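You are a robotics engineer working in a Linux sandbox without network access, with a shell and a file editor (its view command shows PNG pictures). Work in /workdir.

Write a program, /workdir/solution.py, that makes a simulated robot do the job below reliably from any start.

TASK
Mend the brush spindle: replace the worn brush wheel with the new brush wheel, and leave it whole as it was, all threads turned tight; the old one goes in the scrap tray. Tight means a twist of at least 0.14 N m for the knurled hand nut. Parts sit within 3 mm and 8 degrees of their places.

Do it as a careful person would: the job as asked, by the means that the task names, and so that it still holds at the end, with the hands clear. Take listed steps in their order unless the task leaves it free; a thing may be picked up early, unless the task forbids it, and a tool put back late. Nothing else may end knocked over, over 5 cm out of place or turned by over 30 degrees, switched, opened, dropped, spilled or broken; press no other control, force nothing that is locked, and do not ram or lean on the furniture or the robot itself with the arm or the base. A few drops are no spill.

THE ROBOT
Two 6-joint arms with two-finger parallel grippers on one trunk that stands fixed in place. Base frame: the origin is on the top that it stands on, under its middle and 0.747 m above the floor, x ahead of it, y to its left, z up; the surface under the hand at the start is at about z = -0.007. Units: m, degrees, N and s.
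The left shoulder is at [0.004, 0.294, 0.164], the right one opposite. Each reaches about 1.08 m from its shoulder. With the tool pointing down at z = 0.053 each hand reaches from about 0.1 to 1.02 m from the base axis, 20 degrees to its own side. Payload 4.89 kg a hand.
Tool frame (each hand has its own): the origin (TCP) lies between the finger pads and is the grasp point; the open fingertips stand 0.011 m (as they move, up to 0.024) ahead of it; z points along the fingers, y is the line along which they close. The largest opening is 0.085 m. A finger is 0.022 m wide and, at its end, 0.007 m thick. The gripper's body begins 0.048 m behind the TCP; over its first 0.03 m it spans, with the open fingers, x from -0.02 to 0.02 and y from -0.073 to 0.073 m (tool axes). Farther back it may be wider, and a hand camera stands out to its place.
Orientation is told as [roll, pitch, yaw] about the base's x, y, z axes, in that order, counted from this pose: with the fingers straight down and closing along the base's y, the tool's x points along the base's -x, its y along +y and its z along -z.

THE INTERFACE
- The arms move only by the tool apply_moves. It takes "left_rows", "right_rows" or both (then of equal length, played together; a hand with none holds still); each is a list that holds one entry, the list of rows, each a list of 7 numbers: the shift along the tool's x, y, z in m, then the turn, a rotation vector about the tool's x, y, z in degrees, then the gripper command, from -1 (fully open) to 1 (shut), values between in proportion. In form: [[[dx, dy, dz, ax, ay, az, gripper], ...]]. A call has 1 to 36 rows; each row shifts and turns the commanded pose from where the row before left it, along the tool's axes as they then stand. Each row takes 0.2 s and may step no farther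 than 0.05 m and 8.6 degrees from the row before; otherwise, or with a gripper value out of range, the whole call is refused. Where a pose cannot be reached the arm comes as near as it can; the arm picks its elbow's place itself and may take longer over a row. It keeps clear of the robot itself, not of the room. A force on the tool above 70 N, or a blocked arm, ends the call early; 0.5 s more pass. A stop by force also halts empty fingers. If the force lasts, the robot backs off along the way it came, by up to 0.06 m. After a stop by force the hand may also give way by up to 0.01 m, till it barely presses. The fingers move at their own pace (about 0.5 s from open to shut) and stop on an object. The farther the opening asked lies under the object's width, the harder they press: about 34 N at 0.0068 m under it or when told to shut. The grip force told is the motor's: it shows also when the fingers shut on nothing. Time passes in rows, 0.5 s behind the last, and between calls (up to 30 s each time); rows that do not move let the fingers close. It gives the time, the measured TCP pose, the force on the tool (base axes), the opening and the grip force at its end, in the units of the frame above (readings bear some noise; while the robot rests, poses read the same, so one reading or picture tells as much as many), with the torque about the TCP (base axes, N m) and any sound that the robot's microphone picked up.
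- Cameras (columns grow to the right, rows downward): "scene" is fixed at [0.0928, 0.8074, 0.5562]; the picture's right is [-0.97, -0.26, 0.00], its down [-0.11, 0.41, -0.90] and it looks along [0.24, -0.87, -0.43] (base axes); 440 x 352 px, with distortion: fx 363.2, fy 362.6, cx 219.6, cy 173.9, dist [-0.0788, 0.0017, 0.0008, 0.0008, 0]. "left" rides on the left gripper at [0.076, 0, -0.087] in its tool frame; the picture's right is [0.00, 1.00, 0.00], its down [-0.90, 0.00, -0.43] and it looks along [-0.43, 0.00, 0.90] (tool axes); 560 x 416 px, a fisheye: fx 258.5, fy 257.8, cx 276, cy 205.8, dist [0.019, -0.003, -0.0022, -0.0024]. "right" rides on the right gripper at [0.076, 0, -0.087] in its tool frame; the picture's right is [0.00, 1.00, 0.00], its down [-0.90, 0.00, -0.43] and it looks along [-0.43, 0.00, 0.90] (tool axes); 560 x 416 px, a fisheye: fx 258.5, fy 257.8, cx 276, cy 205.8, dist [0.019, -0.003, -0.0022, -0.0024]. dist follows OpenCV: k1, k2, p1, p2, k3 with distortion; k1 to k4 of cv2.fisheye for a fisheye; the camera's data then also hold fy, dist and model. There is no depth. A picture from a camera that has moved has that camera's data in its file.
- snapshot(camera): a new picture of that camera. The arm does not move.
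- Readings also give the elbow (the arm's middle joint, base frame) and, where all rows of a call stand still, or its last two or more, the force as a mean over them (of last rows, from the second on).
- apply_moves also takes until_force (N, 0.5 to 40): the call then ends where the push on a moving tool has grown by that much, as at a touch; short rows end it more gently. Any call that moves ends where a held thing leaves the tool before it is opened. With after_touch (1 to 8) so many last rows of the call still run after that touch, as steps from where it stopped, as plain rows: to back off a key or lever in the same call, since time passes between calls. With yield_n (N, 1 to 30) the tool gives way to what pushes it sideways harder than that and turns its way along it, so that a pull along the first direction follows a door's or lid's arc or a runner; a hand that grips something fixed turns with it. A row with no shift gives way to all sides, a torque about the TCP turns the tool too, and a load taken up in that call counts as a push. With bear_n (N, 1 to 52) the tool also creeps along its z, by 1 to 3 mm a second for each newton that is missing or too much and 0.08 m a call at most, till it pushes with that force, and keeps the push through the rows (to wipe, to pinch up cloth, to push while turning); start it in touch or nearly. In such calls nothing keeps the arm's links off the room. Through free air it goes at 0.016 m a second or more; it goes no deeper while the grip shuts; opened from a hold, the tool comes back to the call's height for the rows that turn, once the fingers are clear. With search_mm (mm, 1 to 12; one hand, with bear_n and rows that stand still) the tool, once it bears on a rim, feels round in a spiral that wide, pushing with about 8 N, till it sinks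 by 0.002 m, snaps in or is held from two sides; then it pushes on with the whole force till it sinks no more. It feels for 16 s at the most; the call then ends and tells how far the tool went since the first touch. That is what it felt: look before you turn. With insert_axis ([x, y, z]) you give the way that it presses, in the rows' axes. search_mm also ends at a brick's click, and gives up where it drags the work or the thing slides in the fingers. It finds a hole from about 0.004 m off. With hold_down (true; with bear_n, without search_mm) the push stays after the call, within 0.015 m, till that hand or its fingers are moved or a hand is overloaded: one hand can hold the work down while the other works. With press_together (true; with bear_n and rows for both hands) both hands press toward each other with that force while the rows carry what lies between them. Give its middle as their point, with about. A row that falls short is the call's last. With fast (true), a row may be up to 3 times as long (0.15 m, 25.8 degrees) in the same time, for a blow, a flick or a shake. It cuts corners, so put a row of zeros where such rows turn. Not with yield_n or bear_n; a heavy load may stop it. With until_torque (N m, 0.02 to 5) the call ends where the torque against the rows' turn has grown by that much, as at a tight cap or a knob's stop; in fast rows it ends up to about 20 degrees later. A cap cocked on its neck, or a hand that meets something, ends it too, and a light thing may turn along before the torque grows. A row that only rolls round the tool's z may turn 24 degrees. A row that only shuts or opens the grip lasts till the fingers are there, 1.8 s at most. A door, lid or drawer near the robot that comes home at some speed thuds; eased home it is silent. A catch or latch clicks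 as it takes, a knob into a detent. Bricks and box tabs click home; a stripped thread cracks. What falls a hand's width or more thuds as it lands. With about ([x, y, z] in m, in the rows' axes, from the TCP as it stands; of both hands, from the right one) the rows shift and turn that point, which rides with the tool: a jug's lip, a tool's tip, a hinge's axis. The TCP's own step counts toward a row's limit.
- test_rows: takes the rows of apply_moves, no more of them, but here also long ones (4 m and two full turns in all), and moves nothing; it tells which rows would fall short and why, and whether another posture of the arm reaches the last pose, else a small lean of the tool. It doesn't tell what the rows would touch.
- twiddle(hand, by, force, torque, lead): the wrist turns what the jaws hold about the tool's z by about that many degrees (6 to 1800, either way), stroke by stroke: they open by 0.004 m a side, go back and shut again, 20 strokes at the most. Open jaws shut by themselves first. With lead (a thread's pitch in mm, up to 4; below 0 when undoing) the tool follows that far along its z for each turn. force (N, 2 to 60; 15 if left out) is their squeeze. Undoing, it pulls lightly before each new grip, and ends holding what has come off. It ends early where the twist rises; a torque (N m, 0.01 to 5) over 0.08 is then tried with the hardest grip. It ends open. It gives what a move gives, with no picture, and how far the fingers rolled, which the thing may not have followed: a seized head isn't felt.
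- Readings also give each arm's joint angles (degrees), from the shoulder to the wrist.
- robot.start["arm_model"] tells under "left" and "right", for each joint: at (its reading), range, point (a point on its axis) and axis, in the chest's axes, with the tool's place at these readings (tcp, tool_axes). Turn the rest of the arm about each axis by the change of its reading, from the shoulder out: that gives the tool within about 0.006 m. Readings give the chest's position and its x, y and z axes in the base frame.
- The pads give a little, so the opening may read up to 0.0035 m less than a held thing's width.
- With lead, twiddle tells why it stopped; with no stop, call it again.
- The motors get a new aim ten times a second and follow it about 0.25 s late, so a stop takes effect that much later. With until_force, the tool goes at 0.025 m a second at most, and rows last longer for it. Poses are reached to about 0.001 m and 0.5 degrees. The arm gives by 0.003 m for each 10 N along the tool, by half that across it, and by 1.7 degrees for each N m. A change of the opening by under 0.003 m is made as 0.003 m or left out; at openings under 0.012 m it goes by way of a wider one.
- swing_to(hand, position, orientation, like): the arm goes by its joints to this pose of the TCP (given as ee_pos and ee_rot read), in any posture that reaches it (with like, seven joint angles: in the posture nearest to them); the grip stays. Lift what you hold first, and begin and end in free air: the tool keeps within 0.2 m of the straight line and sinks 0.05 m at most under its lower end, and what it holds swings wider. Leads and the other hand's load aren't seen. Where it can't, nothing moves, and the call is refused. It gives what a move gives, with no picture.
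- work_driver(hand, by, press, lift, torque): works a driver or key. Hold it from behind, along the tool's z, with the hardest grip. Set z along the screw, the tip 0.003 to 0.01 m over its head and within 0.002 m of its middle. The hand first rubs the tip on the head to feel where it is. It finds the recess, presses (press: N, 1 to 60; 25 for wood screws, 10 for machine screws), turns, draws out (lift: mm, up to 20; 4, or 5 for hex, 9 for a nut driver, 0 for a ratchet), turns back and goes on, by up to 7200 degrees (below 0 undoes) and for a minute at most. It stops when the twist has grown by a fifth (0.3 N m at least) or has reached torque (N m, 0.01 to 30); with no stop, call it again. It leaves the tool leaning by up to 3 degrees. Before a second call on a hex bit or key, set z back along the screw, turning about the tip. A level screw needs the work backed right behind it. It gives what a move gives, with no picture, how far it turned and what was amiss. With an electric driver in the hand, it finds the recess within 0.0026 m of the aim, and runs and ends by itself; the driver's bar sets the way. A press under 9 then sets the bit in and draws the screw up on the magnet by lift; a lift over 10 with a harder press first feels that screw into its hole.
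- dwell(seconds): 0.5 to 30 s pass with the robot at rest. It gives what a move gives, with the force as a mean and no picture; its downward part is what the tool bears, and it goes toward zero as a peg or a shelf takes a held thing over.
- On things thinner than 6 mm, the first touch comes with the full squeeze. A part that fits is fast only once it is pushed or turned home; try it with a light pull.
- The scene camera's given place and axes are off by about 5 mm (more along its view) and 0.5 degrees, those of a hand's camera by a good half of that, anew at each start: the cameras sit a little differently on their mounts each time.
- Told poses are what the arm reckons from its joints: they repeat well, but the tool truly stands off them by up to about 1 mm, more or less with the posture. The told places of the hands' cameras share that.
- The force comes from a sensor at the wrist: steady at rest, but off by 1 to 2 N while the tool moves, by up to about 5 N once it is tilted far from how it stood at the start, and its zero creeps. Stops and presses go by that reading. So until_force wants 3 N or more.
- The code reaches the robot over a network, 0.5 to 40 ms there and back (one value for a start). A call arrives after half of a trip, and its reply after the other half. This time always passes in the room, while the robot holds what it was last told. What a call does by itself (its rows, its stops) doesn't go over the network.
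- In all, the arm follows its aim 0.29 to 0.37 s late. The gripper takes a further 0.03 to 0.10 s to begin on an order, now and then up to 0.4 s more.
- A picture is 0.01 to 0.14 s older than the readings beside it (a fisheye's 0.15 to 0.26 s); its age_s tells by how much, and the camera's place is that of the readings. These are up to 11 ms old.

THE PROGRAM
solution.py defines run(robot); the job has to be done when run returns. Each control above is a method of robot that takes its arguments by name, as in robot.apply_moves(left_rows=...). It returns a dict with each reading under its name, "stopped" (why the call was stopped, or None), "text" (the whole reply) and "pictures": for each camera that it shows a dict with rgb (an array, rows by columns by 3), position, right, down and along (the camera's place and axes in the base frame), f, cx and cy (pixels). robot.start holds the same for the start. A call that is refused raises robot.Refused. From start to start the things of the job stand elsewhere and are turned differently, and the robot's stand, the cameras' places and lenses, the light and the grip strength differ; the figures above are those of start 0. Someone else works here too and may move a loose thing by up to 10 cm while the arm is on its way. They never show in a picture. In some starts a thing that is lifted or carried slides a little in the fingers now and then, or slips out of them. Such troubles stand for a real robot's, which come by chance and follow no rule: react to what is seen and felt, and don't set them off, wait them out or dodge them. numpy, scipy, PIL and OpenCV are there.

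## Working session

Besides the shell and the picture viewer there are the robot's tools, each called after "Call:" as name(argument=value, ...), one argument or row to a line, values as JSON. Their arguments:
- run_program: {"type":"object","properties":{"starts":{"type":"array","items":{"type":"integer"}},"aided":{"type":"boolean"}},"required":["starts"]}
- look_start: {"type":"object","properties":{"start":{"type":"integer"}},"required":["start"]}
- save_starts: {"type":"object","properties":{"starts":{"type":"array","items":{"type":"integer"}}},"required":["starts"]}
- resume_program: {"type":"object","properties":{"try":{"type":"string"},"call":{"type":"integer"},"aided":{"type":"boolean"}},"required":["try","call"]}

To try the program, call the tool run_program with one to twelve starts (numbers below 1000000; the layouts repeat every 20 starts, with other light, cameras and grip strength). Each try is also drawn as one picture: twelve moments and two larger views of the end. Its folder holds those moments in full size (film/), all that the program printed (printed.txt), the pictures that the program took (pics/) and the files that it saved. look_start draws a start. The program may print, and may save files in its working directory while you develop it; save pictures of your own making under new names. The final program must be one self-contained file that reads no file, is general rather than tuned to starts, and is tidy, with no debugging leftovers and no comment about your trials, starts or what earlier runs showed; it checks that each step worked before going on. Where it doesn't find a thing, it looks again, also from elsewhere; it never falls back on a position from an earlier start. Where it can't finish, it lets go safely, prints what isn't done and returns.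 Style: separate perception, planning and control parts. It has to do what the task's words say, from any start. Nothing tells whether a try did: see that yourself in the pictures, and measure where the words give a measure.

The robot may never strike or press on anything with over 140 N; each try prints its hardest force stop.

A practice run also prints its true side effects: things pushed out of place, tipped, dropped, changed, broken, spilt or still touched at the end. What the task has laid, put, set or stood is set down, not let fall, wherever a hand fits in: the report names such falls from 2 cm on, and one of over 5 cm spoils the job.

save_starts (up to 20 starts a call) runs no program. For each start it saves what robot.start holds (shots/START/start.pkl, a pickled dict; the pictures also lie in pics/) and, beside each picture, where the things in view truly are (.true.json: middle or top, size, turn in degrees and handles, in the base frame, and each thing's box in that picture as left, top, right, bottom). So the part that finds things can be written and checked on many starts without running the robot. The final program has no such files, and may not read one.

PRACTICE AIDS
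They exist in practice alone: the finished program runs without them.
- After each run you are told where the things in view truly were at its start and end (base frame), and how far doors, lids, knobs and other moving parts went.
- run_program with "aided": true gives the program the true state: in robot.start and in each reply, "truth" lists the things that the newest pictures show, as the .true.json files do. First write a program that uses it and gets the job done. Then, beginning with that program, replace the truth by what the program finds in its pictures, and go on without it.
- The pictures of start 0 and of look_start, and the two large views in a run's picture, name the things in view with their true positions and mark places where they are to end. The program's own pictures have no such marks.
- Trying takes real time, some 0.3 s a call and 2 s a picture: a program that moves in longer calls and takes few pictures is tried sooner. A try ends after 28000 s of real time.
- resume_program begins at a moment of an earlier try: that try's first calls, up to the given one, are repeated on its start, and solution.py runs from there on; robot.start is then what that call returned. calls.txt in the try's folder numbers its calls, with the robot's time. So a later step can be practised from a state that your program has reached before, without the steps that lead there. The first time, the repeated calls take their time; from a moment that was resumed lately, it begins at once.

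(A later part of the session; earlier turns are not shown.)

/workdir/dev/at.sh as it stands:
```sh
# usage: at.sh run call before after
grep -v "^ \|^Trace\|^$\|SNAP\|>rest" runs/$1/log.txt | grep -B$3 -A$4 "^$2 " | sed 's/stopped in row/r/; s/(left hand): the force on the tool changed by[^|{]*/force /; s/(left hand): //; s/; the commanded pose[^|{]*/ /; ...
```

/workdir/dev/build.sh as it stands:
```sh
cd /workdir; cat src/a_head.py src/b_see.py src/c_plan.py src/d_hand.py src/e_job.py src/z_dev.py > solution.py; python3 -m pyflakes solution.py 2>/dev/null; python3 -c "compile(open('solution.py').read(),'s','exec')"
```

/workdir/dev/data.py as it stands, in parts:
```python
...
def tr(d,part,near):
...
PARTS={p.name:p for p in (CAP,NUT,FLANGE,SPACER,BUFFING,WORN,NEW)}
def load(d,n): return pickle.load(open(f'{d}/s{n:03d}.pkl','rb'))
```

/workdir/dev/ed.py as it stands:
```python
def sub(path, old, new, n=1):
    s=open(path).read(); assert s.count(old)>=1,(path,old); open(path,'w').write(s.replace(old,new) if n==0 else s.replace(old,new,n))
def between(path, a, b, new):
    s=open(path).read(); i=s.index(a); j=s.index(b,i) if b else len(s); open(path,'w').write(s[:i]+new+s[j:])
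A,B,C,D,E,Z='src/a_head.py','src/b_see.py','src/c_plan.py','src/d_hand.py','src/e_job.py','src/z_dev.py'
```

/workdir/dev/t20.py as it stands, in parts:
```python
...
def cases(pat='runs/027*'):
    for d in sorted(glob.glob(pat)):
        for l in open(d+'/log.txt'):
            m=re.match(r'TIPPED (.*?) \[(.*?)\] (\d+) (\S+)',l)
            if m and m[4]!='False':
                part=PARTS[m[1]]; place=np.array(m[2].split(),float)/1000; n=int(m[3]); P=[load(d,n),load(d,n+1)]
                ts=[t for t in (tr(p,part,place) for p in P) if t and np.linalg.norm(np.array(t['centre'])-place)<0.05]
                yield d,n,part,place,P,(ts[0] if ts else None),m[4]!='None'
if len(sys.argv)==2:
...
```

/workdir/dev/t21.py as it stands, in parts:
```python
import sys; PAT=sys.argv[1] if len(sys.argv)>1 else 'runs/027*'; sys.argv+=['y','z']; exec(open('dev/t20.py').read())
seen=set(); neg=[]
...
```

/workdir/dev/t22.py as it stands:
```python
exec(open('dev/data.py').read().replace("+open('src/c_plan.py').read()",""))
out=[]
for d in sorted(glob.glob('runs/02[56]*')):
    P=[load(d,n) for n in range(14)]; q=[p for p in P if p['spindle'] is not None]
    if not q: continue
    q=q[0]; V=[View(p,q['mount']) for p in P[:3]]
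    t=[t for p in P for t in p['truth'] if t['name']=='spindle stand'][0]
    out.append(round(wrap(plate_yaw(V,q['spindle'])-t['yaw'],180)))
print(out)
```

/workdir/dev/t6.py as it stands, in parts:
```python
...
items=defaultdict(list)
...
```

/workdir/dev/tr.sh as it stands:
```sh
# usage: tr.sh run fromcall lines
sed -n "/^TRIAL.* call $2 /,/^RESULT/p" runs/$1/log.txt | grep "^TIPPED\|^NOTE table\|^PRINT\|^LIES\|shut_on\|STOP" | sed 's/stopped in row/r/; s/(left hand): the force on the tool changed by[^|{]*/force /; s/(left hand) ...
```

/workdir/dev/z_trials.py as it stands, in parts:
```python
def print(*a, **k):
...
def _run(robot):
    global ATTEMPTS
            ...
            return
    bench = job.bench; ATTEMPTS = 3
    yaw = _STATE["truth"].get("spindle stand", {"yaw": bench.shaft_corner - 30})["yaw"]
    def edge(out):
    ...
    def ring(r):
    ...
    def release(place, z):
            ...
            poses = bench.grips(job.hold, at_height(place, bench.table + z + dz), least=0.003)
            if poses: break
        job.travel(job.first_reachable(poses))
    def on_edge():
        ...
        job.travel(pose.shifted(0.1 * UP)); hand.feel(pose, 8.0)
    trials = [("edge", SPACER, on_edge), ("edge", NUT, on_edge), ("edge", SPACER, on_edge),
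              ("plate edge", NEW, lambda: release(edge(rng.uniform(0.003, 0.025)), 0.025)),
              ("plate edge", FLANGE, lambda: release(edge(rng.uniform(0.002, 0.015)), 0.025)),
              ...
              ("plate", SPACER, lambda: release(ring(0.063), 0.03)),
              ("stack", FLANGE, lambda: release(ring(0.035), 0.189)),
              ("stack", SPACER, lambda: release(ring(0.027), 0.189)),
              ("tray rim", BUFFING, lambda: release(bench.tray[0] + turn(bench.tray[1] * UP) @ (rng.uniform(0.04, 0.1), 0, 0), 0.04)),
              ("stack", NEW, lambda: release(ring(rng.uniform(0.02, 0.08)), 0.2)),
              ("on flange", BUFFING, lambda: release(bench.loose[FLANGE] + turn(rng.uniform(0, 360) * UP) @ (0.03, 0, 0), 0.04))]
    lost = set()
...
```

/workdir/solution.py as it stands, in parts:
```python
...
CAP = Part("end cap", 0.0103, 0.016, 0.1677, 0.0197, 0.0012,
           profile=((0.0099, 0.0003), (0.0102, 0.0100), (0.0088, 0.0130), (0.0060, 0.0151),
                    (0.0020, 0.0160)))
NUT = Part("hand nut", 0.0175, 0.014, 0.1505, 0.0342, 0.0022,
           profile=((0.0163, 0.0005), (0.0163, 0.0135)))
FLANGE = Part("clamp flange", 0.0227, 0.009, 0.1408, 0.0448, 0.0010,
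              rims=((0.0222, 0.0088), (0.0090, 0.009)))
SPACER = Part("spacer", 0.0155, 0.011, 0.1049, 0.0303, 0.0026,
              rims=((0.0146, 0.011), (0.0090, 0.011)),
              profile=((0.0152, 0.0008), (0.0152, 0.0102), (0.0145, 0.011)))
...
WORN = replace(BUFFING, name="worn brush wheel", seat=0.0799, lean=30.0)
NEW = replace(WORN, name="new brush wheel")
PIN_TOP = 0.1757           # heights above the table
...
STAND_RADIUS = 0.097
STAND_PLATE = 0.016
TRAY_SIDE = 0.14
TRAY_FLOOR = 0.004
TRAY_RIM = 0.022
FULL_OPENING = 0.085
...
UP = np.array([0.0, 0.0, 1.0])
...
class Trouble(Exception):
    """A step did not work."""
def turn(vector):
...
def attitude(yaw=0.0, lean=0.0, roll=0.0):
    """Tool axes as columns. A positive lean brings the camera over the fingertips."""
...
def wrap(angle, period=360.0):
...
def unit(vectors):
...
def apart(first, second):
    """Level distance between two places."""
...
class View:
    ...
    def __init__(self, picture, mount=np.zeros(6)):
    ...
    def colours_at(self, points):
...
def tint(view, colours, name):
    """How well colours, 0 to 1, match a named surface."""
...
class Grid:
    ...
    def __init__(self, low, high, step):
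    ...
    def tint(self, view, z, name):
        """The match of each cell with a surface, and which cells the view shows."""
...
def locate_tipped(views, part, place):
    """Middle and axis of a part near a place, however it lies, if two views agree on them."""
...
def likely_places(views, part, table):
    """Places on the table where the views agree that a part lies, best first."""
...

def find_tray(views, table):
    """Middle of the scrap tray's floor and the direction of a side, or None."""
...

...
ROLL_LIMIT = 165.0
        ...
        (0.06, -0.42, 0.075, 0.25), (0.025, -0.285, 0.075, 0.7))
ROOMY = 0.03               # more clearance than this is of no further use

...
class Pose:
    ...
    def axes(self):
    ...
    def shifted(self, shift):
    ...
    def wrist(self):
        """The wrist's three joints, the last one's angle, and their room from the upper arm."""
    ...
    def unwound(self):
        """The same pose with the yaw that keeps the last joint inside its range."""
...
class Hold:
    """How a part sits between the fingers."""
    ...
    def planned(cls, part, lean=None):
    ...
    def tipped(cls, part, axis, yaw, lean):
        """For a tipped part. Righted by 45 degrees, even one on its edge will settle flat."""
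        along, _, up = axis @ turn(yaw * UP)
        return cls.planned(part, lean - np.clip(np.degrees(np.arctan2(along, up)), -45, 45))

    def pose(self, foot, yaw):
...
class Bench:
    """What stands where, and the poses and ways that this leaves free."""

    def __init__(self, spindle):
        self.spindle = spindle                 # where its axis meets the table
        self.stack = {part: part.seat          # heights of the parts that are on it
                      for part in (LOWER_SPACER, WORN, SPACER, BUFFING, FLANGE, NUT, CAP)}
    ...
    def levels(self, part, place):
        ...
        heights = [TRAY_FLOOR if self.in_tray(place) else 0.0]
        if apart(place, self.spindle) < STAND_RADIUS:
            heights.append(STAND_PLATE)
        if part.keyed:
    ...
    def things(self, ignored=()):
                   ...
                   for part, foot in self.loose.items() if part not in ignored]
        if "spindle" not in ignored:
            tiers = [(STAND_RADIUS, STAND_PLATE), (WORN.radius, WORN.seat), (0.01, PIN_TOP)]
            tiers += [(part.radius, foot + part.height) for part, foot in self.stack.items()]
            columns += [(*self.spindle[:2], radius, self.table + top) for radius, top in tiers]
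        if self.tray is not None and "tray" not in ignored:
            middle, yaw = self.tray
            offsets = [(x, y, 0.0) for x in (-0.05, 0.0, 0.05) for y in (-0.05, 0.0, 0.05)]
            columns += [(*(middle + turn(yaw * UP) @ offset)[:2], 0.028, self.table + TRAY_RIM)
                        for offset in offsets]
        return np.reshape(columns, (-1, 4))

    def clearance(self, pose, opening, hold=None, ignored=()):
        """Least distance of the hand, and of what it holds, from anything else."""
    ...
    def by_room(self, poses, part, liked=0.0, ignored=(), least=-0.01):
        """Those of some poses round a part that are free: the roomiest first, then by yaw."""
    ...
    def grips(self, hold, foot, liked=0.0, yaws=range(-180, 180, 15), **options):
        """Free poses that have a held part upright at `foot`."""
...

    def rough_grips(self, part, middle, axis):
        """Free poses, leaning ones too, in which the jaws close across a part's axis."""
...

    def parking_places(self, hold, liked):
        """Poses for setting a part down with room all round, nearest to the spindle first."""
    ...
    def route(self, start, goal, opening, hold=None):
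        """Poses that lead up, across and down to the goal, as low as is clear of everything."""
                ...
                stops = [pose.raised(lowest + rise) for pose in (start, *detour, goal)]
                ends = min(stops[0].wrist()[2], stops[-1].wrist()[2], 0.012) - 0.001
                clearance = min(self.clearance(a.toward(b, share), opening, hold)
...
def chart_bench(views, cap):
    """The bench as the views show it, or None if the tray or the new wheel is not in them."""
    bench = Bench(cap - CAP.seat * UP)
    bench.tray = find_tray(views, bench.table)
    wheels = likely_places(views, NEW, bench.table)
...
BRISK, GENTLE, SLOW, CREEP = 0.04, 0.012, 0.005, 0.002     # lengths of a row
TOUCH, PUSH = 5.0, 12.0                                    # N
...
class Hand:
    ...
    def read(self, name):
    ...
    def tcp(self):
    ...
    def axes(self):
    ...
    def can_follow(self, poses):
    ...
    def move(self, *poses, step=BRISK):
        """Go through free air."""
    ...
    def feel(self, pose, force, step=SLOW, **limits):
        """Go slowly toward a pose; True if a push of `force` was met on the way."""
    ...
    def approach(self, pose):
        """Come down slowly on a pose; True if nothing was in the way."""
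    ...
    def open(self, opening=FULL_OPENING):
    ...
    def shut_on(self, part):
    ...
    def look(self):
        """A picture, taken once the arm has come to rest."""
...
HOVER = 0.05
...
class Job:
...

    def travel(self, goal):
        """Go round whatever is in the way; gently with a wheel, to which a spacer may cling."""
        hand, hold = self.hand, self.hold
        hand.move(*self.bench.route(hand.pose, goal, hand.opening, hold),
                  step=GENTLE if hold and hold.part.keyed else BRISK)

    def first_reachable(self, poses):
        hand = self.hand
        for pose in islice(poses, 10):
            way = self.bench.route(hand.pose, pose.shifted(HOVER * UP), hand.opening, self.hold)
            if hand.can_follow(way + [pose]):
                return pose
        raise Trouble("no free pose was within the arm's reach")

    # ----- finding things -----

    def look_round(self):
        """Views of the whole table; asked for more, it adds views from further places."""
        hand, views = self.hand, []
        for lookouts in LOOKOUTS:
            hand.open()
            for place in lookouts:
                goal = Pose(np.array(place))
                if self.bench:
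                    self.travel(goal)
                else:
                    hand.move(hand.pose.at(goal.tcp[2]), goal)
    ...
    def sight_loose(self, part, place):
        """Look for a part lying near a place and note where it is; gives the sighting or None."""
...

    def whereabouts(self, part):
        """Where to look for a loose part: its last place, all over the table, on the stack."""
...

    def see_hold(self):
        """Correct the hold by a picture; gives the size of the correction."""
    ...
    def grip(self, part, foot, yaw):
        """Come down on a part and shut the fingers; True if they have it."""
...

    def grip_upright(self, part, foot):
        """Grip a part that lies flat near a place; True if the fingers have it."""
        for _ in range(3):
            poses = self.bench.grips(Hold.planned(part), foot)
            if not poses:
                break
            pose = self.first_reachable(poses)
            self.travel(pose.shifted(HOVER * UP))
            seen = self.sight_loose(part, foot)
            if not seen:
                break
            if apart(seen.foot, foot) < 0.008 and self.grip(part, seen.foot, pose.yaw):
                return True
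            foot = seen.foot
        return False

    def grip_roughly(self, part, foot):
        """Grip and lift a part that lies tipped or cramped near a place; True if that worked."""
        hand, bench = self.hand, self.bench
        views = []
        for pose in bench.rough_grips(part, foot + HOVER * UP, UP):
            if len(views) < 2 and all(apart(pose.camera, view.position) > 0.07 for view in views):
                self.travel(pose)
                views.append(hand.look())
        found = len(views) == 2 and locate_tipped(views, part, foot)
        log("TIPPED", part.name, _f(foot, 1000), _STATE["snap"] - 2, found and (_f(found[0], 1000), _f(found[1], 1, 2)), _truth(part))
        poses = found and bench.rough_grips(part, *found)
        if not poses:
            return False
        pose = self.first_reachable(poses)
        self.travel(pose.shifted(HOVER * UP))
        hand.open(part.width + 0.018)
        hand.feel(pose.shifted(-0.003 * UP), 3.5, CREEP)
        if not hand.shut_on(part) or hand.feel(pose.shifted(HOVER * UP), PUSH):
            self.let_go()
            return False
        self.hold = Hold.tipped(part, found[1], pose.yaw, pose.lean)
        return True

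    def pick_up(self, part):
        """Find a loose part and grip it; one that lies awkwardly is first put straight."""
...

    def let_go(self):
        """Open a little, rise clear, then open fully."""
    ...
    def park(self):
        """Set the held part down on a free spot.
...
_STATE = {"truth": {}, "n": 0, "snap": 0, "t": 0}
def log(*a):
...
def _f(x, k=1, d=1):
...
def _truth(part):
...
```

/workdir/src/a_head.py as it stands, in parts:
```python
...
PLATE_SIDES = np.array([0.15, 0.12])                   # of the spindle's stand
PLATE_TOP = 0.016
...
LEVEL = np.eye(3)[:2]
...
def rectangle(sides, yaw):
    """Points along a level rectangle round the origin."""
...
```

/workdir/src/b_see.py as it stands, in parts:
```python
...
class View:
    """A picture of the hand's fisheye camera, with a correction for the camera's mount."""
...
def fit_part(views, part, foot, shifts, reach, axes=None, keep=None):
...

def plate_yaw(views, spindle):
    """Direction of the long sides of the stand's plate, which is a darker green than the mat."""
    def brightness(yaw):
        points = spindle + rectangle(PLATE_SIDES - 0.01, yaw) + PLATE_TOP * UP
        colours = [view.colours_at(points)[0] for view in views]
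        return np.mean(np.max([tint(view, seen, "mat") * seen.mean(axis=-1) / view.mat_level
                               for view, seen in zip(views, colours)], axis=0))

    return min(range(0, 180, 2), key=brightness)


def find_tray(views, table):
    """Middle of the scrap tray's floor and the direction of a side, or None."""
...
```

```bash
cd /workdir; python3 - <<'E'
exec(open('dev/ed.py').read())
between(B,"def plate_yaw","def find_tray",'''def plate_yaw(views, spindle):
    """Direction of the long sides of the stand's plate, which is a darker green than the mat."""
    def brightness(yaw, margin):
        points = spindle + rectangle(PLATE_SIDES + 2 * margin, yaw) + PLATE_TOP * UP
        colours = [view.colours_at(points)[0] for view in views]
        return np.mean([tint(view, seen, "mat") * seen.mean(axis=-1) / view.mat_level
                        for view, seen in zip(views, colours)])

    return max(range(0, 180, 2), key=lambda yaw: brightness(yaw, 0.006) - brightness(yaw, -0.004))


''')
sub(C,'''    def __init__(self, spindle):
        self.spindle = spindle                 # where its axis meets the table
''','''    def __init__(self, spindle, plate_yaw):
        self.spindle = spindle                 # where its axis meets the table
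        self.plate_yaw = plate_yaw
''')
sub(C,'''        if apart(place, self.spindle) < STAND_RADIUS:
            heights.append(STAND_PLATE)''','''        if apart(place, self.spindle) < np.hypot(*PLATE_SIDES) / 2:
            heights.append(PLATE_TOP)''')
between(C,'''        if "spindle" not in ignored:''',"        return np.reshape(columns",'''        if "spindle" not in ignored:
            tiers = [(PLATE_SIDES[1] / 2, PLATE_TOP), (WORN.radius, WORN.seat), (0.01, PIN_TOP)]
            tiers += [(part.radius, foot + part.height) for part, foot in self.stack.items()]
            columns += [(*self.spindle[:2], radius, self.table + top) for radius, top in tiers]
            columns += [(x, y, 0.012, self.table + PLATE_TOP) for x, y, _ in
                        self.spindle + rectangle(PLATE_SIDES - 0.024, self.plate_yaw)]
        if self.tray is not None and "tray" not in ignored:
            middle, yaw = self.tray
            columns.append((*middle[:2], TRAY_SIDE / 2, self.table + TRAY_FLOOR))
            columns += [(x, y, 0.003, self.table + TRAY_RIM)
                        for x, y, _ in middle + rectangle(TRAY_SIDE, yaw)]
''')
sub(C,'''    bench = Bench(cap - CAP.seat * UP)
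''','''    spindle = cap - CAP.seat * UP
    bench = Bench(spindle, plate_yaw(views, spindle))
''')
between(C,"    def rough_grips","    def parking_places",'''    def rough_grips(self, part, foot, axis):
        """Free poses, leaning ones too, in which the jaws close across a part's axis."""
        poses = []
        for yaw, lean in product(range(-180, 180, 10), LEANS):
            hold = Hold.tipped(part, axis, yaw, lean)
            if abs(axis @ attitude(yaw)[:, 1]) < 0.14 and -31 < hold.lean < 46:
                middle = hold.foot + attitude(0.0, hold.lean)[2] * part.height / 2
                poses.append(Pose(foot + axis * part.height / 2 - attitude(yaw, lean) @ middle,
                                  yaw, lean))
        return self.by_room(poses, part)

    def viewpoints(self, place):
        """Free poses from which the open hand looks at a place, the lowest first."""
        for height, lean, yaw in product((0.09, 0.15), LEANS, range(0, 360, 45)):
            pose = Pose(place + height * UP, yaw, lean).unwound()
            if abs(pose.wrist()[1]) < ROLL_LIMIT - 15 and self.clearance(pose, FULL_OPENING) > CLEAR:
                yield pose

''')
sub(C,'''        along, _, up = axis @ turn(yaw * UP)
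        return cls.planned(part, lean - np.clip(np.degrees(np.arctan2(along, up)), -45, 45))''','''        along, _, up = axis @ turn(yaw * UP)
        tilt = wrap(np.degrees(np.arctan2(along, up)), 180.0)
        return cls.planned(part, lean - np.clip(tilt, -45, 45))''')
sub(C,'''ROOMY = 0.03 ''','''LEANS = (0.0, 30.0, -30.0)
CLEAR = 0.012              # with less clearance than this the hand feels its way
ROOMY = 0.03 ''')
sub(C,"stops[-1].wrist()[2], 0.012)","stops[-1].wrist()[2], CLEAR)")
between(E,"    def travel(self","    # ----- finding",'''    def travel(self, goal):
        """Go round whatever is in the way; gently with a wheel, to which a spacer may cling."""
        hand, hold = self.hand, self.hold
        way = self.bench.route(hand.pose, goal, hand.opening, hold)
        cramped = (way[-2].tcp[2] > goal.tcp[2] + 0.005
                   and self.bench.clearance(goal, hand.opening, hold) < CLEAR)
        hand.move(*(way[:-1] if cramped else way), step=GENTLE if hold and hold.part.keyed else BRISK)
        if cramped and not hand.approach(goal):
            raise Trouble("something was in the way")

    def can_reach(self, pose):
        hand = self.hand
        way = self.bench.route(hand.pose, pose.shifted(HOVER * UP), hand.opening, self.hold)
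        return hand.can_follow(way + [pose])

    def reachable(self, poses):
        """The first of some poses that the arm can go to, or None."""
        return next(filter(self.can_reach, islice(poses, 10)), None)

    def first_reachable(self, poses):
        pose = self.reachable(poses)
        if pose is None:
            raise Trouble("no free pose was within the arm's reach")
        return pose

''')
between(E,"    def whereabouts","    def see_hold",'''    def sight_tipped(self, part, place):
        """Look from up to three sides for a part near a place; gives the sighting or None."""
        views = []
        for pose in islice(self.bench.viewpoints(place), 20):
            if (len(views) < 3 and all(apart(pose.camera, view.position) > 0.07 for view in views)
                    and self.can_reach(pose)):
                self.travel(pose)
                views.append(self.hand.look())
        seen = locate_tipped(views, part, place)
        log("TIPPED", part.name, _f(place, 1000), _STATE["snap"] - len(views), len(views), seen and (_f(seen.foot, 1000), _f(seen.axes[:, 2], 1, 2), round(seen.support, 2)), _truth(part))
        return seen

    def whereabouts(self, part):
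        """Places all over the table at which something looks like a lost part."""
        bench = self.bench
        for views in self.look_round():
            for foot in likely_places(views, part, bench.table)[:5]:
                if all(apart(foot, place) > other.radius for other, place in bench.loose.items()):
                    yield foot

''')
between(E,"    def grip_upright","    def let_go",'''    def grip_upright(self, part, foot):
        """Grip a part that lies flat near a place; True if the fingers have it."""
        for _ in range(3):
            pose = self.reachable(self.bench.grips(Hold.planned(part), foot))
            if pose is None:
                break
            self.travel(pose.shifted(HOVER * UP))
            seen = self.sight_loose(part, foot)
            if seen is None:
                break
            if np.linalg.norm(seen.foot - foot) < 0.008 and self.grip(part, seen.foot, pose.yaw):
                return True
            foot = seen.foot
        self.bench.loose.pop(part, None)
        return False

    def grip_roughly(self, part, place):
        """Grip and lift a part that lies tipped or cramped near a place; True if that worked."""
        hand = self.hand
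        seen = self.sight_tipped(part, place)
        pose = seen and self.reachable(self.bench.rough_grips(part, seen.foot, seen.axes[:, 2]))
        if pose is None:
            return False
        hand.open(part.width + 0.018)
        self.travel(pose.shifted(HOVER * UP))
        hand.feel(pose.shifted(-0.003 * UP), 3.5, CREEP)
        if not hand.shut_on(part) or hand.feel(pose.shifted(HOVER * UP), PUSH):
            self.let_go()
            return False
        self.hold = Hold.tipped(part, seen.axes[:, 2], pose.yaw, pose.lean)
        return True

    def pick_up(self, part):
        """Find a loose part and grip it; one that lies awkwardly is first put straight."""
        loose = self.bench.loose
        self.hand.open()
        if part in loose and self.grip_upright(part, loose[part]):
            return
        for place in self.whereabouts(part):
            if self.grip_upright(part, place):
                return
            if self.grip_roughly(part, place):
                self.park()
                if self.grip_upright(part, loose[part]):
                    return
        raise Trouble(f"the {part.name} was not found where it can be gripped")

''')
sub('dev/z_trials.py','''              ("stack", FLANGE, lambda: release(ring(0.035), 0.189)),
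              ("stack", SPACER, lambda: release(ring(0.027), 0.189)),
''','''              ("in tray", SPACER, lambda: release(bench.tray[0] + turn(bench.tray[1] * UP) @ (rng.uniform(0.02, 0.05), 0, 0), 0.03)),
''')
sub('dev/z_trials.py','''              ("stack", NEW, lambda: release(ring(rng.uniform(0.02, 0.08)), 0.2)),
''','')
sub('dev/z_trials.py','("edge", NUT, on_edge), ','')
sub('dev/z_trials.py','''            if poses: break
''','''            poses = [p for p in poses if bench.clearance(p.shifted(0.011 * UP), 0.05, job.hold) > 0.003]
            if poses: break
''')
sub('dev/z_trials.py','''("plate edge", NEW, lambda: release(edge(rng.uniform(0.003, 0.025)), 0.025))''','''("plate edge", NEW, lambda: release(bench.spindle + 0.099 * unit(edge(0.0) - bench.spindle), 0.025))''')
sub('dev/z_trials.py','ATTEMPTS = 3','ATTEMPTS = 2')
sub('dev/t20.py',r"(\d+) (\S+)',l)",r"(\d+) (\d |)(\S+)',l)")
sub('dev/t20.py',"m[4]!='False'","m[5]!='False' and int(m[4] or 2)>1")
sub('dev/t20.py',"m[4]!='None'","m[5]!='None'")
sub('dev/t20.py',"P=[load(d,n),load(d,n+1)]","P=[load(d,n+i) for i in range(int(m[4] or 2))]")
E
python3 dev/t22.py; sh dev/build.sh; cat dev/z_trials.py >> solution.py; python3 dev/t6.py "J=[('hand nut',NUT),('spacer',SPACER),('clamp flange',FLANGE),('end cap',CAP),('buffing wheel',BUFFING)]" 'runs/026_start4*' 2>&1 | tail -20 | cut -c1-170
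```

```text
[-1, -3, 4, 0, -3, 26, 0, -1, -3, 73, 2, -1, 1, -5, 3, 3, 2, -1, -2, -3, 1, 1, -3]
    return list(map(*args))
  File "/workdir/dev/t6.py", line 23, in ev
    x=fit_part(v,part,c,LEVEL,0.004,keep=keep); y=fit_part(v,part,x.foot,np.eye(3),0.001,keep=keep)
  File "<string>", line 305, in fit_part
  File "<string>", line 290, in outlines
TypeError: 'View' object is not iterable
"""

The above exception was the direct cause of the following exception:

Traceback (most recent call last):
  File "/workdir/dev/t6.py", line 30, in <module>
    with Pool(os.cpu_count()) as P: print(''.join(P.map(ev,J)))
                                                  ~~~~~^^^^^^
TypeError: 'View' object is not iterable
```

```bash
cd /workdir; python3 - <<'E'
exec(open('dev/ed.py').read())
sub(B,'''        return np.mean([tint(view, seen, "mat") * seen.mean(axis=-1) / view.mat_level
                        for view, seen in zip(views, colours)])''','''        return np.max([tint(view, seen, "mat") * seen.mean(axis=-1) / view.mat_level
                       for view, seen in zip(views, colours)], axis=0).mean()''')
E
python3 dev/t22.py; sed -i 's/fit_part(v,/fit_part([v],/g' dev/t6.py; cat > dev/t23.py <<'E'
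exec(open('dev/data.py').read())
O={}; exec(open('dev/src_v2/a_head.py').read()+open('dev/src_v2/b_see.py').read(),O)
worst=[]
for f in sorted(glob.glob('runs/026_start4[01]/s0*.pkl')):
    p=pickle.load(open(f,'rb'))
    for name,part in PARTS.items():
        t=tr(p,part,np.array(p['ee_pos']))
        if t and apart(t['foot'],p['ee_pos'])<0.02 and 'sight_loose' in p['who']:
            a=fit_part([View(p,p['mount'])],part,t['foot']+[.002,0,0],LEVEL,0.004); b=O['fit_part'](O['View'](p,p['mount']),part,t['foot']+[.002,0,0],LEVEL,0.004)
            worst.append((apart(a.foot,b.foot)*1000,abs(a.support-b.support)))
print(len(worst),np.max(worst,0))
E
python3 dev/t23.py; sh dev/build.sh; cat dev/z_trials.py >> solution.py
```

```text
[-1, -1, 0, 0, -3, 2, 0, -3, -1, 1, 2, -1, 1, -5, 1, -1, 2, -1, -2, 3, -1, -1, -1]
25 [0. 0.]
```

Call:
run_program(
  starts=[35,37,38,40,41,42],
  aided=true,
)

```text
start 35: the program ran to its end; ended at 1124 s after 725 calls; force stops 0; side effects: none; picture: runs/028_start35/film.png
truly, at the start (base frame, m): spindle stand middle [0.391, 0.118, 0.079], turned -127.0 degrees; black brush wheel middle [0.391, 0.118, 0.047], turned -127.0 degrees; new brush wheel middle [0.21, 0.276, 0.004], turned -130.0 degrees; buffing wheel middle [0.391, 0.118, 0.119], turned -127.0 degrees; clamp flange middle [0.391, 0.118, 0.136], turned -127.0 degrees; knurled hand nut middle [0.391, 0.118, 0.149], turned -127.0 degrees; end cap middle [0.391, 0.118, 0.167], turned -127.0 degrees; worn brush wheel middle [0.391, 0.118, 0.083], turned -127.0 degrees; scrap tray inside top [0.422, -0.086, -0.005], turned -108.0 degrees; leaflet middle [0.661, -0.025, 0.124], turned -96.0 degrees; scrap tray middle [0.422, -0.086, 0.002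], turned -108.0 degrees
truly, at the end (base frame, m): spindle stand middle [0.391, 0.118, 0.079], turned -127.0 degrees; black brush wheel middle [0.391, 0.118, 0.048], turned -127.0 degrees; new brush wheel middle [0.571, 0.279, 0.004], turned 109.0 degrees; brass spacer middle [0.44, 0.066, 0.006], turned -138.0 degrees; buffing wheel middle [0.252, -0.059, 0.004], turned -150.0 degrees; clamp flange middle [0.23, 0.139, -0.004], turned 120.0 degrees; knurled hand nut middle [0.45, 0.26, -0.002], turned 22.0 degrees; end cap middle [0.249, 0.06, -0.001], turned -127.0 degrees; worn brush wheel middle [0.391, 0.118, 0.084], turned -128.0 degrees; scrap tray inside top [0.422, -0.087, -0.005], turned -107.0 degrees; scrap tray middle [0.422, -0.087, 0.002], turned -107.0 degrees; leaflet middle [0.661, -0.025, 0.124], turned -96.0 degrees

start 37: the program ran to its end; ended at 1636 s after 1051 calls; force stops 0; side effects: none; picture: runs/028_start37/film.png
truly, at the start (base frame, m): spindle stand middle [0.377, 0.262, 0.084], turned -33.0 degrees; black brush wheel middle [0.377, 0.261, 0.053], turned -33.0 degrees; new brush wheel middle [0.222, 0.479, 0.009], turned 164.0 degrees; buffing wheel middle [0.377, 0.261, 0.125], turned -33.0 degrees; clamp flange middle [0.377, 0.261, 0.142], turned -33.0 degrees; knurled hand nut middle [0.377, 0.262, 0.154], turned -33.0 degrees; end cap middle [0.377, 0.262, 0.172], turned -33.0 degrees; worn brush wheel middle [0.377, 0.261, 0.089], turned -33.0 degrees; scrap tray inside top [0.344, 0.015, 0.001], turned -107.0 degrees; scrap tray middle [0.344, 0.015, 0.008], turned -107.0 degrees; spares box lid middle [0.562, 0.814, 0.063], turned -78.0 degrees; spares box middle [0.562, 0.814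, 0.035], turned -78.0 degrees; leaflet middle [0.607, 0.303, 0.129], turned -75.0 degrees
truly, at the end (base frame, m): spindle stand middle [0.377, 0.261, 0.084], turned -33.0 degrees; black brush wheel middle [0.377, 0.262, 0.053], turned -33.0 degrees; new brush wheel middle [0.489, 0.619, 0.009], turned -28.0 degrees; brass spacer middle [0.427, 0.224, 0.022], turned 112.0 degrees; buffing wheel middle [0.55, -0.037, 0.009], turned -31.0 degrees; clamp flange middle [0.39, 0.419, 0.001], turned -108.0 degrees; knurled hand nut middle [0.249, 0.159, 0.004], turned -154.0 degrees; end cap middle [0.469, 0.139, 0.005], turned -31.0 degrees; worn brush wheel middle [0.378, 0.262, 0.089], turned -33.0 degrees; scrap tray inside top [0.344, 0.015, 0.001], turned -107.0 degrees; leaflet middle [0.607, 0.303, 0.129], turned -75.0 degrees; scrap tray middle [0.344, 0.015, 0.008], turned -107.0 degrees

start 38: the program ran to its end; ended at 1203 s after 827 calls; force stops 0; side effects: none; picture: runs/028_start38/film.png
truly, at the start (base frame, m): spindle stand middle [0.339, 0.157, 0.082], turned -83.0 degrees; black brush wheel middle [0.339, 0.157, 0.05], turned -83.0 degrees; new brush wheel middle [0.472, 0.031, 0.006], turned -172.0 degrees; buffing wheel middle [0.339, 0.157, 0.122], turned -83.0 degrees; clamp flange middle [0.339, 0.157, 0.139], turned -83.0 degrees; knurled hand nut middle [0.339, 0.157, 0.152], turned -83.0 degrees; end cap middle [0.339, 0.157, 0.17], turned -83.0 degrees; worn brush wheel middle [0.339, 0.157, 0.086], turned -83.0 degrees; scrap tray inside top [0.265, -0.061, -0.002], turned -113.0 degrees
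truly, at the end (base frame, m):

start 40: the program ran to its end; ended at 825 s after 554 calls; force stops 0; side effects: bs flange on the floor; picture: runs/028_start40/film.png
truly, at the start (base frame, m): spindle stand middle [0.351, -0.022, 0.081], turned -117.0 degrees; black brush wheel middle [0.351, -0.022, 0.05], turned -117.0 degrees; new brush wheel middle [0.365, 0.243, 0.006], turned -32.0 degrees; buffing wheel middle [0.351, -0.022, 0.122], turned -117.0 degrees; clamp flange middle [0.351, -0.022, 0.139], turned -117.0 degrees; knurled hand nut middle [0.351, -0.022, 0.151], turned -117.0 degrees; end cap middle [0.351, -0.022, 0.169], turned -117.0 degrees; worn brush wheel middle [0.351, -0.022, 0.086], turned -117.0 degrees; scrap tray inside top [0.218, -0.216, -0.003], turned -108.0 degrees; leaflet middle [0.559, -0.055, 0.126], turned -105.0 degrees; spares box lid middle [0.763, 0.4, 0.06], turned -97.0 degrees
truly, at the end (base frame, m): spindle stand middle [0.351, -0.022, 0.081], turned -117.0 degrees; black brush wheel middle [0.351, -0.022, 0.05], turned -117.0 degrees; new brush wheel middle [0.39, 0.36, 0.006], turned 73.0 degrees; brass spacer middle [0.411, -0.001, 0.019], turned -93.0 degrees; buffing wheel middle [0.35, 0.222, 0.006], turned -120.0 degrees; knurled hand nut middle [0.41, 0.12, 0.0], turned 31.0 degrees; end cap middle [0.21, 0.04, 0.001], turned -161.0 degrees; worn brush wheel middle [0.351, -0.023, 0.086], turned -118.0 degrees; scrap tray inside top [0.218, -0.217, -0.003], turned -108.0 degrees; leaflet middle [0.56, -0.055, 0.126], turned -105.0 degrees; scrap tray middle [0.218, -0.217, 0.004], turned -108.0 degrees

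start 41: the program ran to its end; ended at 946 s after 662 calls; force stops 0; side effects: none; picture: runs/028_start41/film.png
truly, at the start (base frame, m): spindle stand middle [0.43, 0.059, 0.087], turned -142.0 degrees; black brush wheel middle [0.43, 0.059, 0.055], turned -142.0 degrees; new brush wheel middle [0.227, 0.304, 0.011], turned -107.0 degrees; buffing wheel middle [0.43, 0.059, 0.127], turned -142.0 degrees; clamp flange middle [0.43, 0.059, 0.144], turned -142.0 degrees; knurled hand nut middle [0.43, 0.059, 0.156], turned -142.0 degrees; end cap middle [0.43, 0.059, 0.175], turned -142.0 degrees; worn brush wheel middle [0.43, 0.059, 0.091], turned -142.0 degrees; scrap tray inside top [0.469, -0.144, 0.003], turned -67.0 degrees; leaflet middle [0.65, 0.148, 0.131], turned -74.0 degrees; bearing oil bottle cap middle [0.785, -0.361, 0.118], turned -80.0 degrees; scrap tray middle [0.469, -0.144, 0.01], turned -67.0 degrees
truly, at the end (base frame, m):

start 42: the program ran to its end; ended at 718 s after 474 calls; force stops 0; side effects: none; picture: runs/028_start42/film.png
truly, at the start (base frame, m): spindle stand middle [0.209, 0.055, 0.082], turned -79.0 degrees; black brush wheel middle [0.209, 0.055, 0.051], turned -79.0 degrees; new brush wheel middle [0.337, 0.188, 0.007], turned 160.0 degrees; buffing wheel middle [0.209, 0.055, 0.122], turned -79.0 degrees; clamp flange middle [0.209, 0.055, 0.139], turned -79.0 degrees; knurled hand nut middle [0.209, 0.055, 0.152], turned -79.0 degrees; end cap middle [0.209, 0.055, 0.17], turned -79.0 degrees; worn brush wheel middle [0.209, 0.055, 0.087], turned -79.0 degrees; scrap tray inside top [0.33, -0.124, -0.002], turned -105.0 degrees; leaflet middle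 [0.589, 0.084, 0.127], turned -80.0 degrees; scrap tray middle [0.33, -0.124, 0.005], turned -105.0 degrees; bearing oil bottle cap middle [0.668, -0.387, 0.114], turned -84.0 degrees
truly, at the end (base frame, m): spindle stand middle [0.209, 0.055, 0.082], turned -79.0 degrees; black brush wheel middle [0.209, 0.055, 0.051], turned -79.0 degrees; new brush wheel middle [0.39, 0.459, 0.007], turned 162.0 degrees; brass spacer middle [0.214, 0.117, 0.02], turned 22.0 degrees; buffing wheel middle [0.349, 0.282, 0.007], turned -76.0 degrees; clamp flange middle [0.329, 0.159, -0.001], turned 11.0 degrees; knurled hand nut middle [0.43, -0.001, 0.001], turned 27.0 degrees; end cap middle [0.37, 0.059, 0.002], turned -125.0 degrees; worn brush wheel middle [0.209, 0.055, 0.087], turned -79.0 degrees; scrap tray inside top [0.33, -0.124, -0.002], turned -105.0 degrees; leaflet middle [0.589, 0.084, 0.127], turned -80.0 degrees; spares box lid middle [0.534, 0.624, 0.061], turned -81.0 degrees; spares box middle [0.534, 0.624, 0.032], turned -81.0 degrees; scrap tray middle [0.33, -0.124, 0.005], turned -105.0 degrees
```

```bash
cd /workdir; cat > dev/res.sh <<'E'
for d in "$@"; do echo -n $d; grep "^TRIAL\|^LIES\|^RESULT\|^SETUP" $d/log.txt | tr '\n' ' ' | sed 's/TRIAL/\n/g; s/SETUP/\nSETUP/g; s/RESULT [a-z ]*/=> /g; s/truth //g; s/ yaw [-0-9.]*//g; s/ brush wheel//g; s/LIES//g; s/ snap [0-9]*//g; s/ call//g; s/clamp //g' | cut -c1-110; echo; done
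E
sh dev/res.sh runs/028*
```

```text
runs/028_start35
 plate edge new 189  [441 32 14] tilt 16 => True 232 [571 279 4] tilt 0 
 edge spacer 246  [211 -32 -3] tilt 180 => True 324 [171 80 -3] tilt 180 
 edge spacer 338  [220 -78 -3] tilt 0 => True 376 [290 0 -3] tilt 0 
 plate spacer 390  [462 59 -3] tilt 180 => True 427 [289 0 -3] tilt 180 
 tray rim buffing wheel 445  [450 12 16] tilt 18 => True 493 [223 -144 4] tilt 0 
 plate edge flange 507  None => True 543 None 
 plate edge spacer 557  None => False 664 None 
 on flange buffing wheel 683  [196 123 10] tilt 10 => True 725 [252 -59 4] tilt 0 

runs/028_start37
 plate edge new 256  [309 339 21] tilt 18 => True 352 [489 619 9] tilt 0 
SETUP FAILED tray rim buffing wheel stopped in row 10 (left hand): the held thing left the tool; the commanded
 plate edge flange 384  [302 309 13] tilt 34 => True 667 [390 419 1] tilt 0 
 edge spacer 681  [339 681 2] tilt 180 => True 737 [510 60 2] tilt 0 
 in tray spacer 750  [350 37 6] tilt 0 => True 786 [509 60 2] tilt 0 
 on flange buffing wheel 805  [362 397 16] tilt 10 => True 852 [550 -37 9] tilt 0 
SETUP FAILED plate edge spacer something was in the way 
 plate spacer 890  None => False 1047 [427 224 22] tilt 0 

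runs/028_start38
 edge spacer 200  [409 486 -1] tilt 180 => True 236 [531 241 -1] tilt 180 
 edge spacer 250  [425 475 -1] tilt 0 => True 301 [530 240 -1] tilt 0 
 on flange buffing wheel 317  [223 101 13] tilt 9 => True 360 [375 338 6] tilt 0 
 tray rim buffing wheel 378  [295 0 28] tilt 0 => True 472 [511 361 6] tilt 0 
 plate spacer 486  None => True 513 None 
 in tray spacer 526  [284 -21 3] tilt 180 => True 562 [370 320 -1] tilt 180 
 plate edge spacer 576  [333 71 9] tilt 119 => True 639 None 
 plate edge new 656  None => True 742 [372 341 6] tilt 0 
 plate edge flange 756  None => True 827 None 

runs/028_start40
SETUP FAILED edge spacer no free pose was within the arm's reach 
 plate spacer 196  None => False 271 [411 -1 19] tilt 0 
 plate edge new 320  [404 -98 19] tilt 19 => True 417 [390 360 6] tilt 0 
 on flange buffing wheel 432  [302 154 13] tilt 10 => True 478 [572 385 6] tilt 0 
 tray rim buffing wheel 495  [254 -121 18] tilt 18 => True 538 [350 222 6] tilt 0 
SETUP FAILED plate edge flange stopped in row 12 (left hand): the held thing left the tool; the commanded pose

runs/028_start41
 plate edge new 186  [513 -2 21] tilt 14 => True 241 [191 61 11] tilt 0 
 plate edge spacer 255  None => True 291 [450 240 4] tilt 180 
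 in tray spacer 304  [501 -129 8] tilt 180 => True 340 None 
 edge spacer 354  [398 431 4] tilt 0 => True 390 [450 240 4] tilt 0 
 tray rim buffing wheel 406  [506 -128 25] tilt 15 => True 448 [271 -100 11] tilt 0 
 plate spacer 462  None => True 498 [450 240 4] tilt 180 
 plate edge flange 512  None => True 548 [370 199 3] tilt 180 
 edge spacer 562  [390 437 4] tilt 0 => True 598 [450 240 4] tilt 0 
 on flange buffing wheel 614  [373 236 18] tilt 10 => True 662 None 

runs/028_start42
 plate spacer 184  [214 117 20] tilt 0 => False 307 None 
SETUP FAILED plate edge new no free pose was within the arm's reach 
SETUP FAILED plate edge flange no free pose was within the arm's reach 
 on flange buffing wheel 374  [346 127 13] tilt 10 => True 416 [353 275 7] tilt 0 
 tray rim buffing wheel 432  [354 -28 19] tilt 18 => True 474 [349 282 7] tilt 0 
```

```bash
cd /workdir; grep -B4 "^SETUP FAILED plate edge clamp" runs/028_start40/log.txt | cut -c1-130,200-300; sh dev/tr.sh 028_start37 384 24; sh dev/tr.sh 028_start35 557 7; sh dev/tr.sh 028_start37 890 6;  sh dev/tr.sh 028_start40 196 6; sh dev/tr.sh 028_start42 184 6; sh dev/tr.sh 028_start37 256 10; sh dev/tr.sh 028_start40 320 10
```

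```text
545 t814.0 grip_upright>grip>approach>feel [291.0 120.5 16.2] [0.0 0.1 -74.8] F [-0.5 0.1 0.6] Tz 0.0 op 0.0633 0.1   
546 t815.7 grip_upright>grip>shut_on>open [291.0 120.5 16.3] [0.0 0.1 -74.8] F [-0.4 -0.2 1.0] Tz 0.01 op 0.0433 43.0   
547 TEST every row is in reach
548 t819.0 <lambda>>release>travel>move [291.8 2.9 161.5] [0.3 -0.1 -14.2] F [-0.2 0.3 0.5] Tz 0.01 op 0.0 33.4 STOP stopped in ro now the measured one {'heard': 'thud'} | in hand [-319.4 103.9 -127.4] t90
SETUP FAILED plate edge clamp flange stopped in row 12 (left hand): the held thing left the tool; the commanded pose is now the me
LIES truth [302 309 13] tilt 34 yaw 0.0
table clamp flange snap 57 [-1.2 89.7 0.0] sup 0.55 vs truth [86.5 201.6 -11.3] tilt 34 yaw 0.0
table clamp flange snap 61 [2.3 -4.7 0.0] sup 0.59 vs truth [2.8 -0.4 -11.3] tilt 34 yaw 0.0
412 approach>feel [304.5 308.9 35.0] [-0.2 0.0 -30.2]  op 0.0633 0.1 STOP r 6 force 
table clamp flange snap 62 [-0.1 0.7 0.0] sup 0.55 vs truth [2.7 0.2 -11.3] tilt 34 yaw 0.0
423 approach>feel [304.5 309.4 34.7] [-0.4 0.0 -29.7]  op 0.0633 0.0 STOP r 6 force 
table clamp flange snap 63 [0.1 -0.1 0.0] sup 0.58 vs truth [2.8 0.2 -11.3] tilt 34 yaw 0.0
434 approach>feel [304.4 309.1 34.9] [-0.1 -0.1 -30.2]  op 0.0633 0.3 STOP r 6 force 
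TIPPED clamp flange [302.5 313.2 -2.8] 64 1 None truth [302 309 13] tilt 34 yaw 0.0
TIPPED clamp flange [580.2 96.5 -2.8] 65 2 None truth [302 309 13] tilt 34 yaw 0.0
TIPPED clamp flange [380.7 280.9 -2.8] 67 3 None truth [302 309 13] tilt 34 yaw 0.0
TIPPED clamp flange [593.3 164.6 -2.8] 70 0 None truth [302 309 13] tilt 34 yaw 0.0
TIPPED clamp flange [434.8 287.5 -2.8] 70 2 None truth [302 309 13] tilt 34 yaw 0.0
table clamp flange snap 75 [2.6 -4.1 0.0] sup 0.60 vs truth [2.7 0.1 -11.3] tilt 34 yaw 0.0
487 approach>feel [305.0 309.2 34.9] [-0.3 0.1 -29.9]  op 0.0633 0.1 STOP r 6 force 
table clamp flange snap 76 [-0.1 0.1 0.0] sup 0.55 vs truth [2.6 0.1 -11.3] tilt 34 yaw 0.0
498 approach>feel [304.5 309.1 34.8] [-0.4 0.1 -30.0]  op 0.0633 0.4 STOP r 5 force 
table clamp flange snap 77 [-4.9 3.8 16.0] sup 0.56 vs truth [-2.2 3.9 4.7] tilt 34 yaw 0.0
TIPPED clamp flange [302.1 313.2 -2.8] 78 1 None truth [302 309 13] tilt 34 yaw 0.0
TIPPED clamp flange [580.2 96.5 -2.8] 79 2 None truth [302 309 13] tilt 34 yaw 0.0
TIPPED clamp flange [592.9 162.9 -2.8] 81 0 None truth [302 309 13] tilt 34 yaw 0.0
TIPPED clamp flange [380.7 280.9 -2.8] 81 3 None truth [302 309 13] tilt 34 yaw 0.0
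TIPPED clamp flange [358.8 255.8 -2.8] 84 3 None truth [302 309 13] tilt 34 yaw 0.0
PRINT Setback: the clamp flange was not found where it can be gripped

LIES None
table spacer snap 83 UNSEEN
TIPPED spacer [441.6 69.4 -9.0] 87 3 None None
TIPPED spacer [441.3 68.8 -9.0] 93 3 None None
TIPPED spacer [681.0 515.2 -9.0] 96 0 None None
TIPPED spacer [728.8 -485.0 -9.0] 96 0 None None
PRINT Setback: the spacer was not found where it can be gripped

LIES None
table spacer snap 150 UNSEEN
TIPPED spacer [435.8 227.7 -2.8] 154 3 None None
TIPPED spacer [521.3 732.8 -2.8] 157 3 None None
TIPPED spacer [432.1 225.0 -2.8] 163 3 None None
TIPPED spacer [528.3 712.3 -2.8] 166 2 None None

LIES None
table spacer snap 24 UNSEEN
TIPPED spacer [416.3 -7.5 -6.3] 28 3 ([409.8 -1.0 13.5], [-0.00 0.01 1.00], 0.76) truth [411 -1 19] tilt 0 yaw -93.0
231 approach>feel [414.6 2.0 97.7] [0.2 29.8 40.1]  op 0.0485 0.0 STOP r 17 force 
PRINT Setback: something was in the way
TIPPED spacer [416.3 -7.5 -6.3] 38 3 ([409.9 -1.2 13.6], [-0.01 0.02 1.00], 0.77) truth [411 -1 19] tilt 0 yaw -93.0

LIES truth [214 117 20] tilt 0 yaw 22.0
table spacer snap 23 UNSEEN
TIPPED spacer [213.2 115.0 -5.6] 27 3 None None
TIPPED spacer [473.3 733.3 -5.6] 30 0 None None
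TIPPED spacer [492.2 524.4 -5.6] 30 1 None None
TIPPED spacer [211.3 108.8 -5.6] 34 3 None None

LIES truth [309 339 21] tilt 18 yaw -121.0
table new brush wheel snap 37 UNSEEN
table new brush wheel snap 41 [-1.5 0.6 0.0] sup 0.68 vs truth [-1.0 4.5 -11.3] tilt 18 yaw -121.0
285 approach>feel [311.2 348.3 53.0] [0.1 29.9 60.0]  op 0.0564 0.1 STOP r 5 force 
table new brush wheel snap 43 [1.7 -0.4 0.0] sup 0.67 vs truth [-2.3 3.1 -12.3] tilt 18 yaw -122.0
298 approach>feel [313.1 348.2 53.0] [-0.2 29.8 59.9]  op 0.0564 0.1 STOP r 6 force 
table new brush wheel snap 45 [1.7 -0.2 11.0] sup 0.65 vs truth [-1.6 1.9 -1.3] tilt 18 yaw -122.0
TIPPED new brush wheel [309.5 343.0 -2.8] 46 2 ([317.6 339.5 9.5], [-0.27 0.18 0.95], 1.0) truth [313 341 22] tilt 18 yaw -122.0
319 grip_roughly>feel [309.1 342.9 49.8] [-0.3 0.0 -9.9]  op 0.0564 0.4 STOP r 27 force 
320 shut_on>open [309.4 342.7 51.5] [-0.2 -0.1 -9.9]  op 0.038 33.7 

LIES truth [404 -98 19] tilt 19 yaw 70.0
table new brush wheel snap 51 UNSEEN
table new brush wheel snap 55 [-0.5 1.6 11.0] sup 0.78 vs truth [2.5 -1.4 -1.8] tilt 19 yaw 70.0
table new brush wheel snap 56 [-0.2 -0.2 0.0] sup 0.78 vs truth [2.3 -1.6 -1.8] tilt 19 yaw 70.0
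354 approach>feel [404.0 -105.4 50.0] [-0.3 29.9 -120.0]  op 0.0562 0.0 STOP r 7 force 
table new brush wheel snap 58 [0.1 -1.9 0.0] sup 1.00 vs truth [1.5 -1.5 -2.8] tilt 13 yaw 69.0
367 approach>feel [404.5 -106.8 50.0] [0.1 30.3 -119.9]  op 0.0562 0.2 STOP r 7 force 
TIPPED new brush wheel [407.0 -101.0 -6.3] 60 3 ([401.9 -99.1 8.6], [0.21 -0.09 0.97], 1.0) truth [405 -100 20] tilt 13 yaw 72.0
387 shut_on>open [409.1 -102.3 45.8] [0.1 -0.2 -20.0]  op 0.0389 42.8 
393 touch_down>feel [348.5 220.3 34.3] [0.1 -13.0 -20.0]  op 0.0389 42.3 STOP r 12 force | in hand [-0.8 0.2 0.8] t2
```

```bash
cd /workdir; sh dev/at.sh 028_start37 437 0 26 | grep "TEST\|move" | cut -c1-170 | awk '{k=$0; gsub(/[0-9.]+/,"",k); if(k!=p) print; p=k}' | head -12
```

```text
438 TEST every row is in reach
439 t645.7 travel>move [302.6 313.0 147.3] [0.1 30.0 0.3] F [-1.6 -0.5 -0.8] Tz 0.0 op 0.0851 0.0 
442 TEST every row is in reach
443 t650.2 travel>move [580.1 96.3 146.8] [0.2 0.1 45.2] F [-0.3 0.1 0.9] Tz 0.0 op 0.0851 0.0 
446 TEST every row is in reach
447 t658.3 travel>move [580.5 97.2 146.0] [-0.1 30.1 -135.2] F [1.2 0.7 1.2] Tz 0.01 op 0.0851 0.1 
450 TEST every row is in reach
451 t671.4 travel>move [380.9 280.8 146.9] [0.1 0.2 45.0] F [-0.2 -0.2 0.7] Tz 0.0 op 0.0851 0.0 
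454 TEST every row is in reach
455 t678.6 travel>move [380.1 280.7 146.6] [-0.1 0.0 -134.8] F [-0.4 0.3 1.0] Tz 0.01 op 0.0851 0.0 
458 TEST every row is in reach
459 t687.1 travel>move [381.1 280.9 147.4] [-0.1 -30.2 90.0] F [0.6 0.5 0.1] Tz 0.04 op 0.0851 0.0 
```

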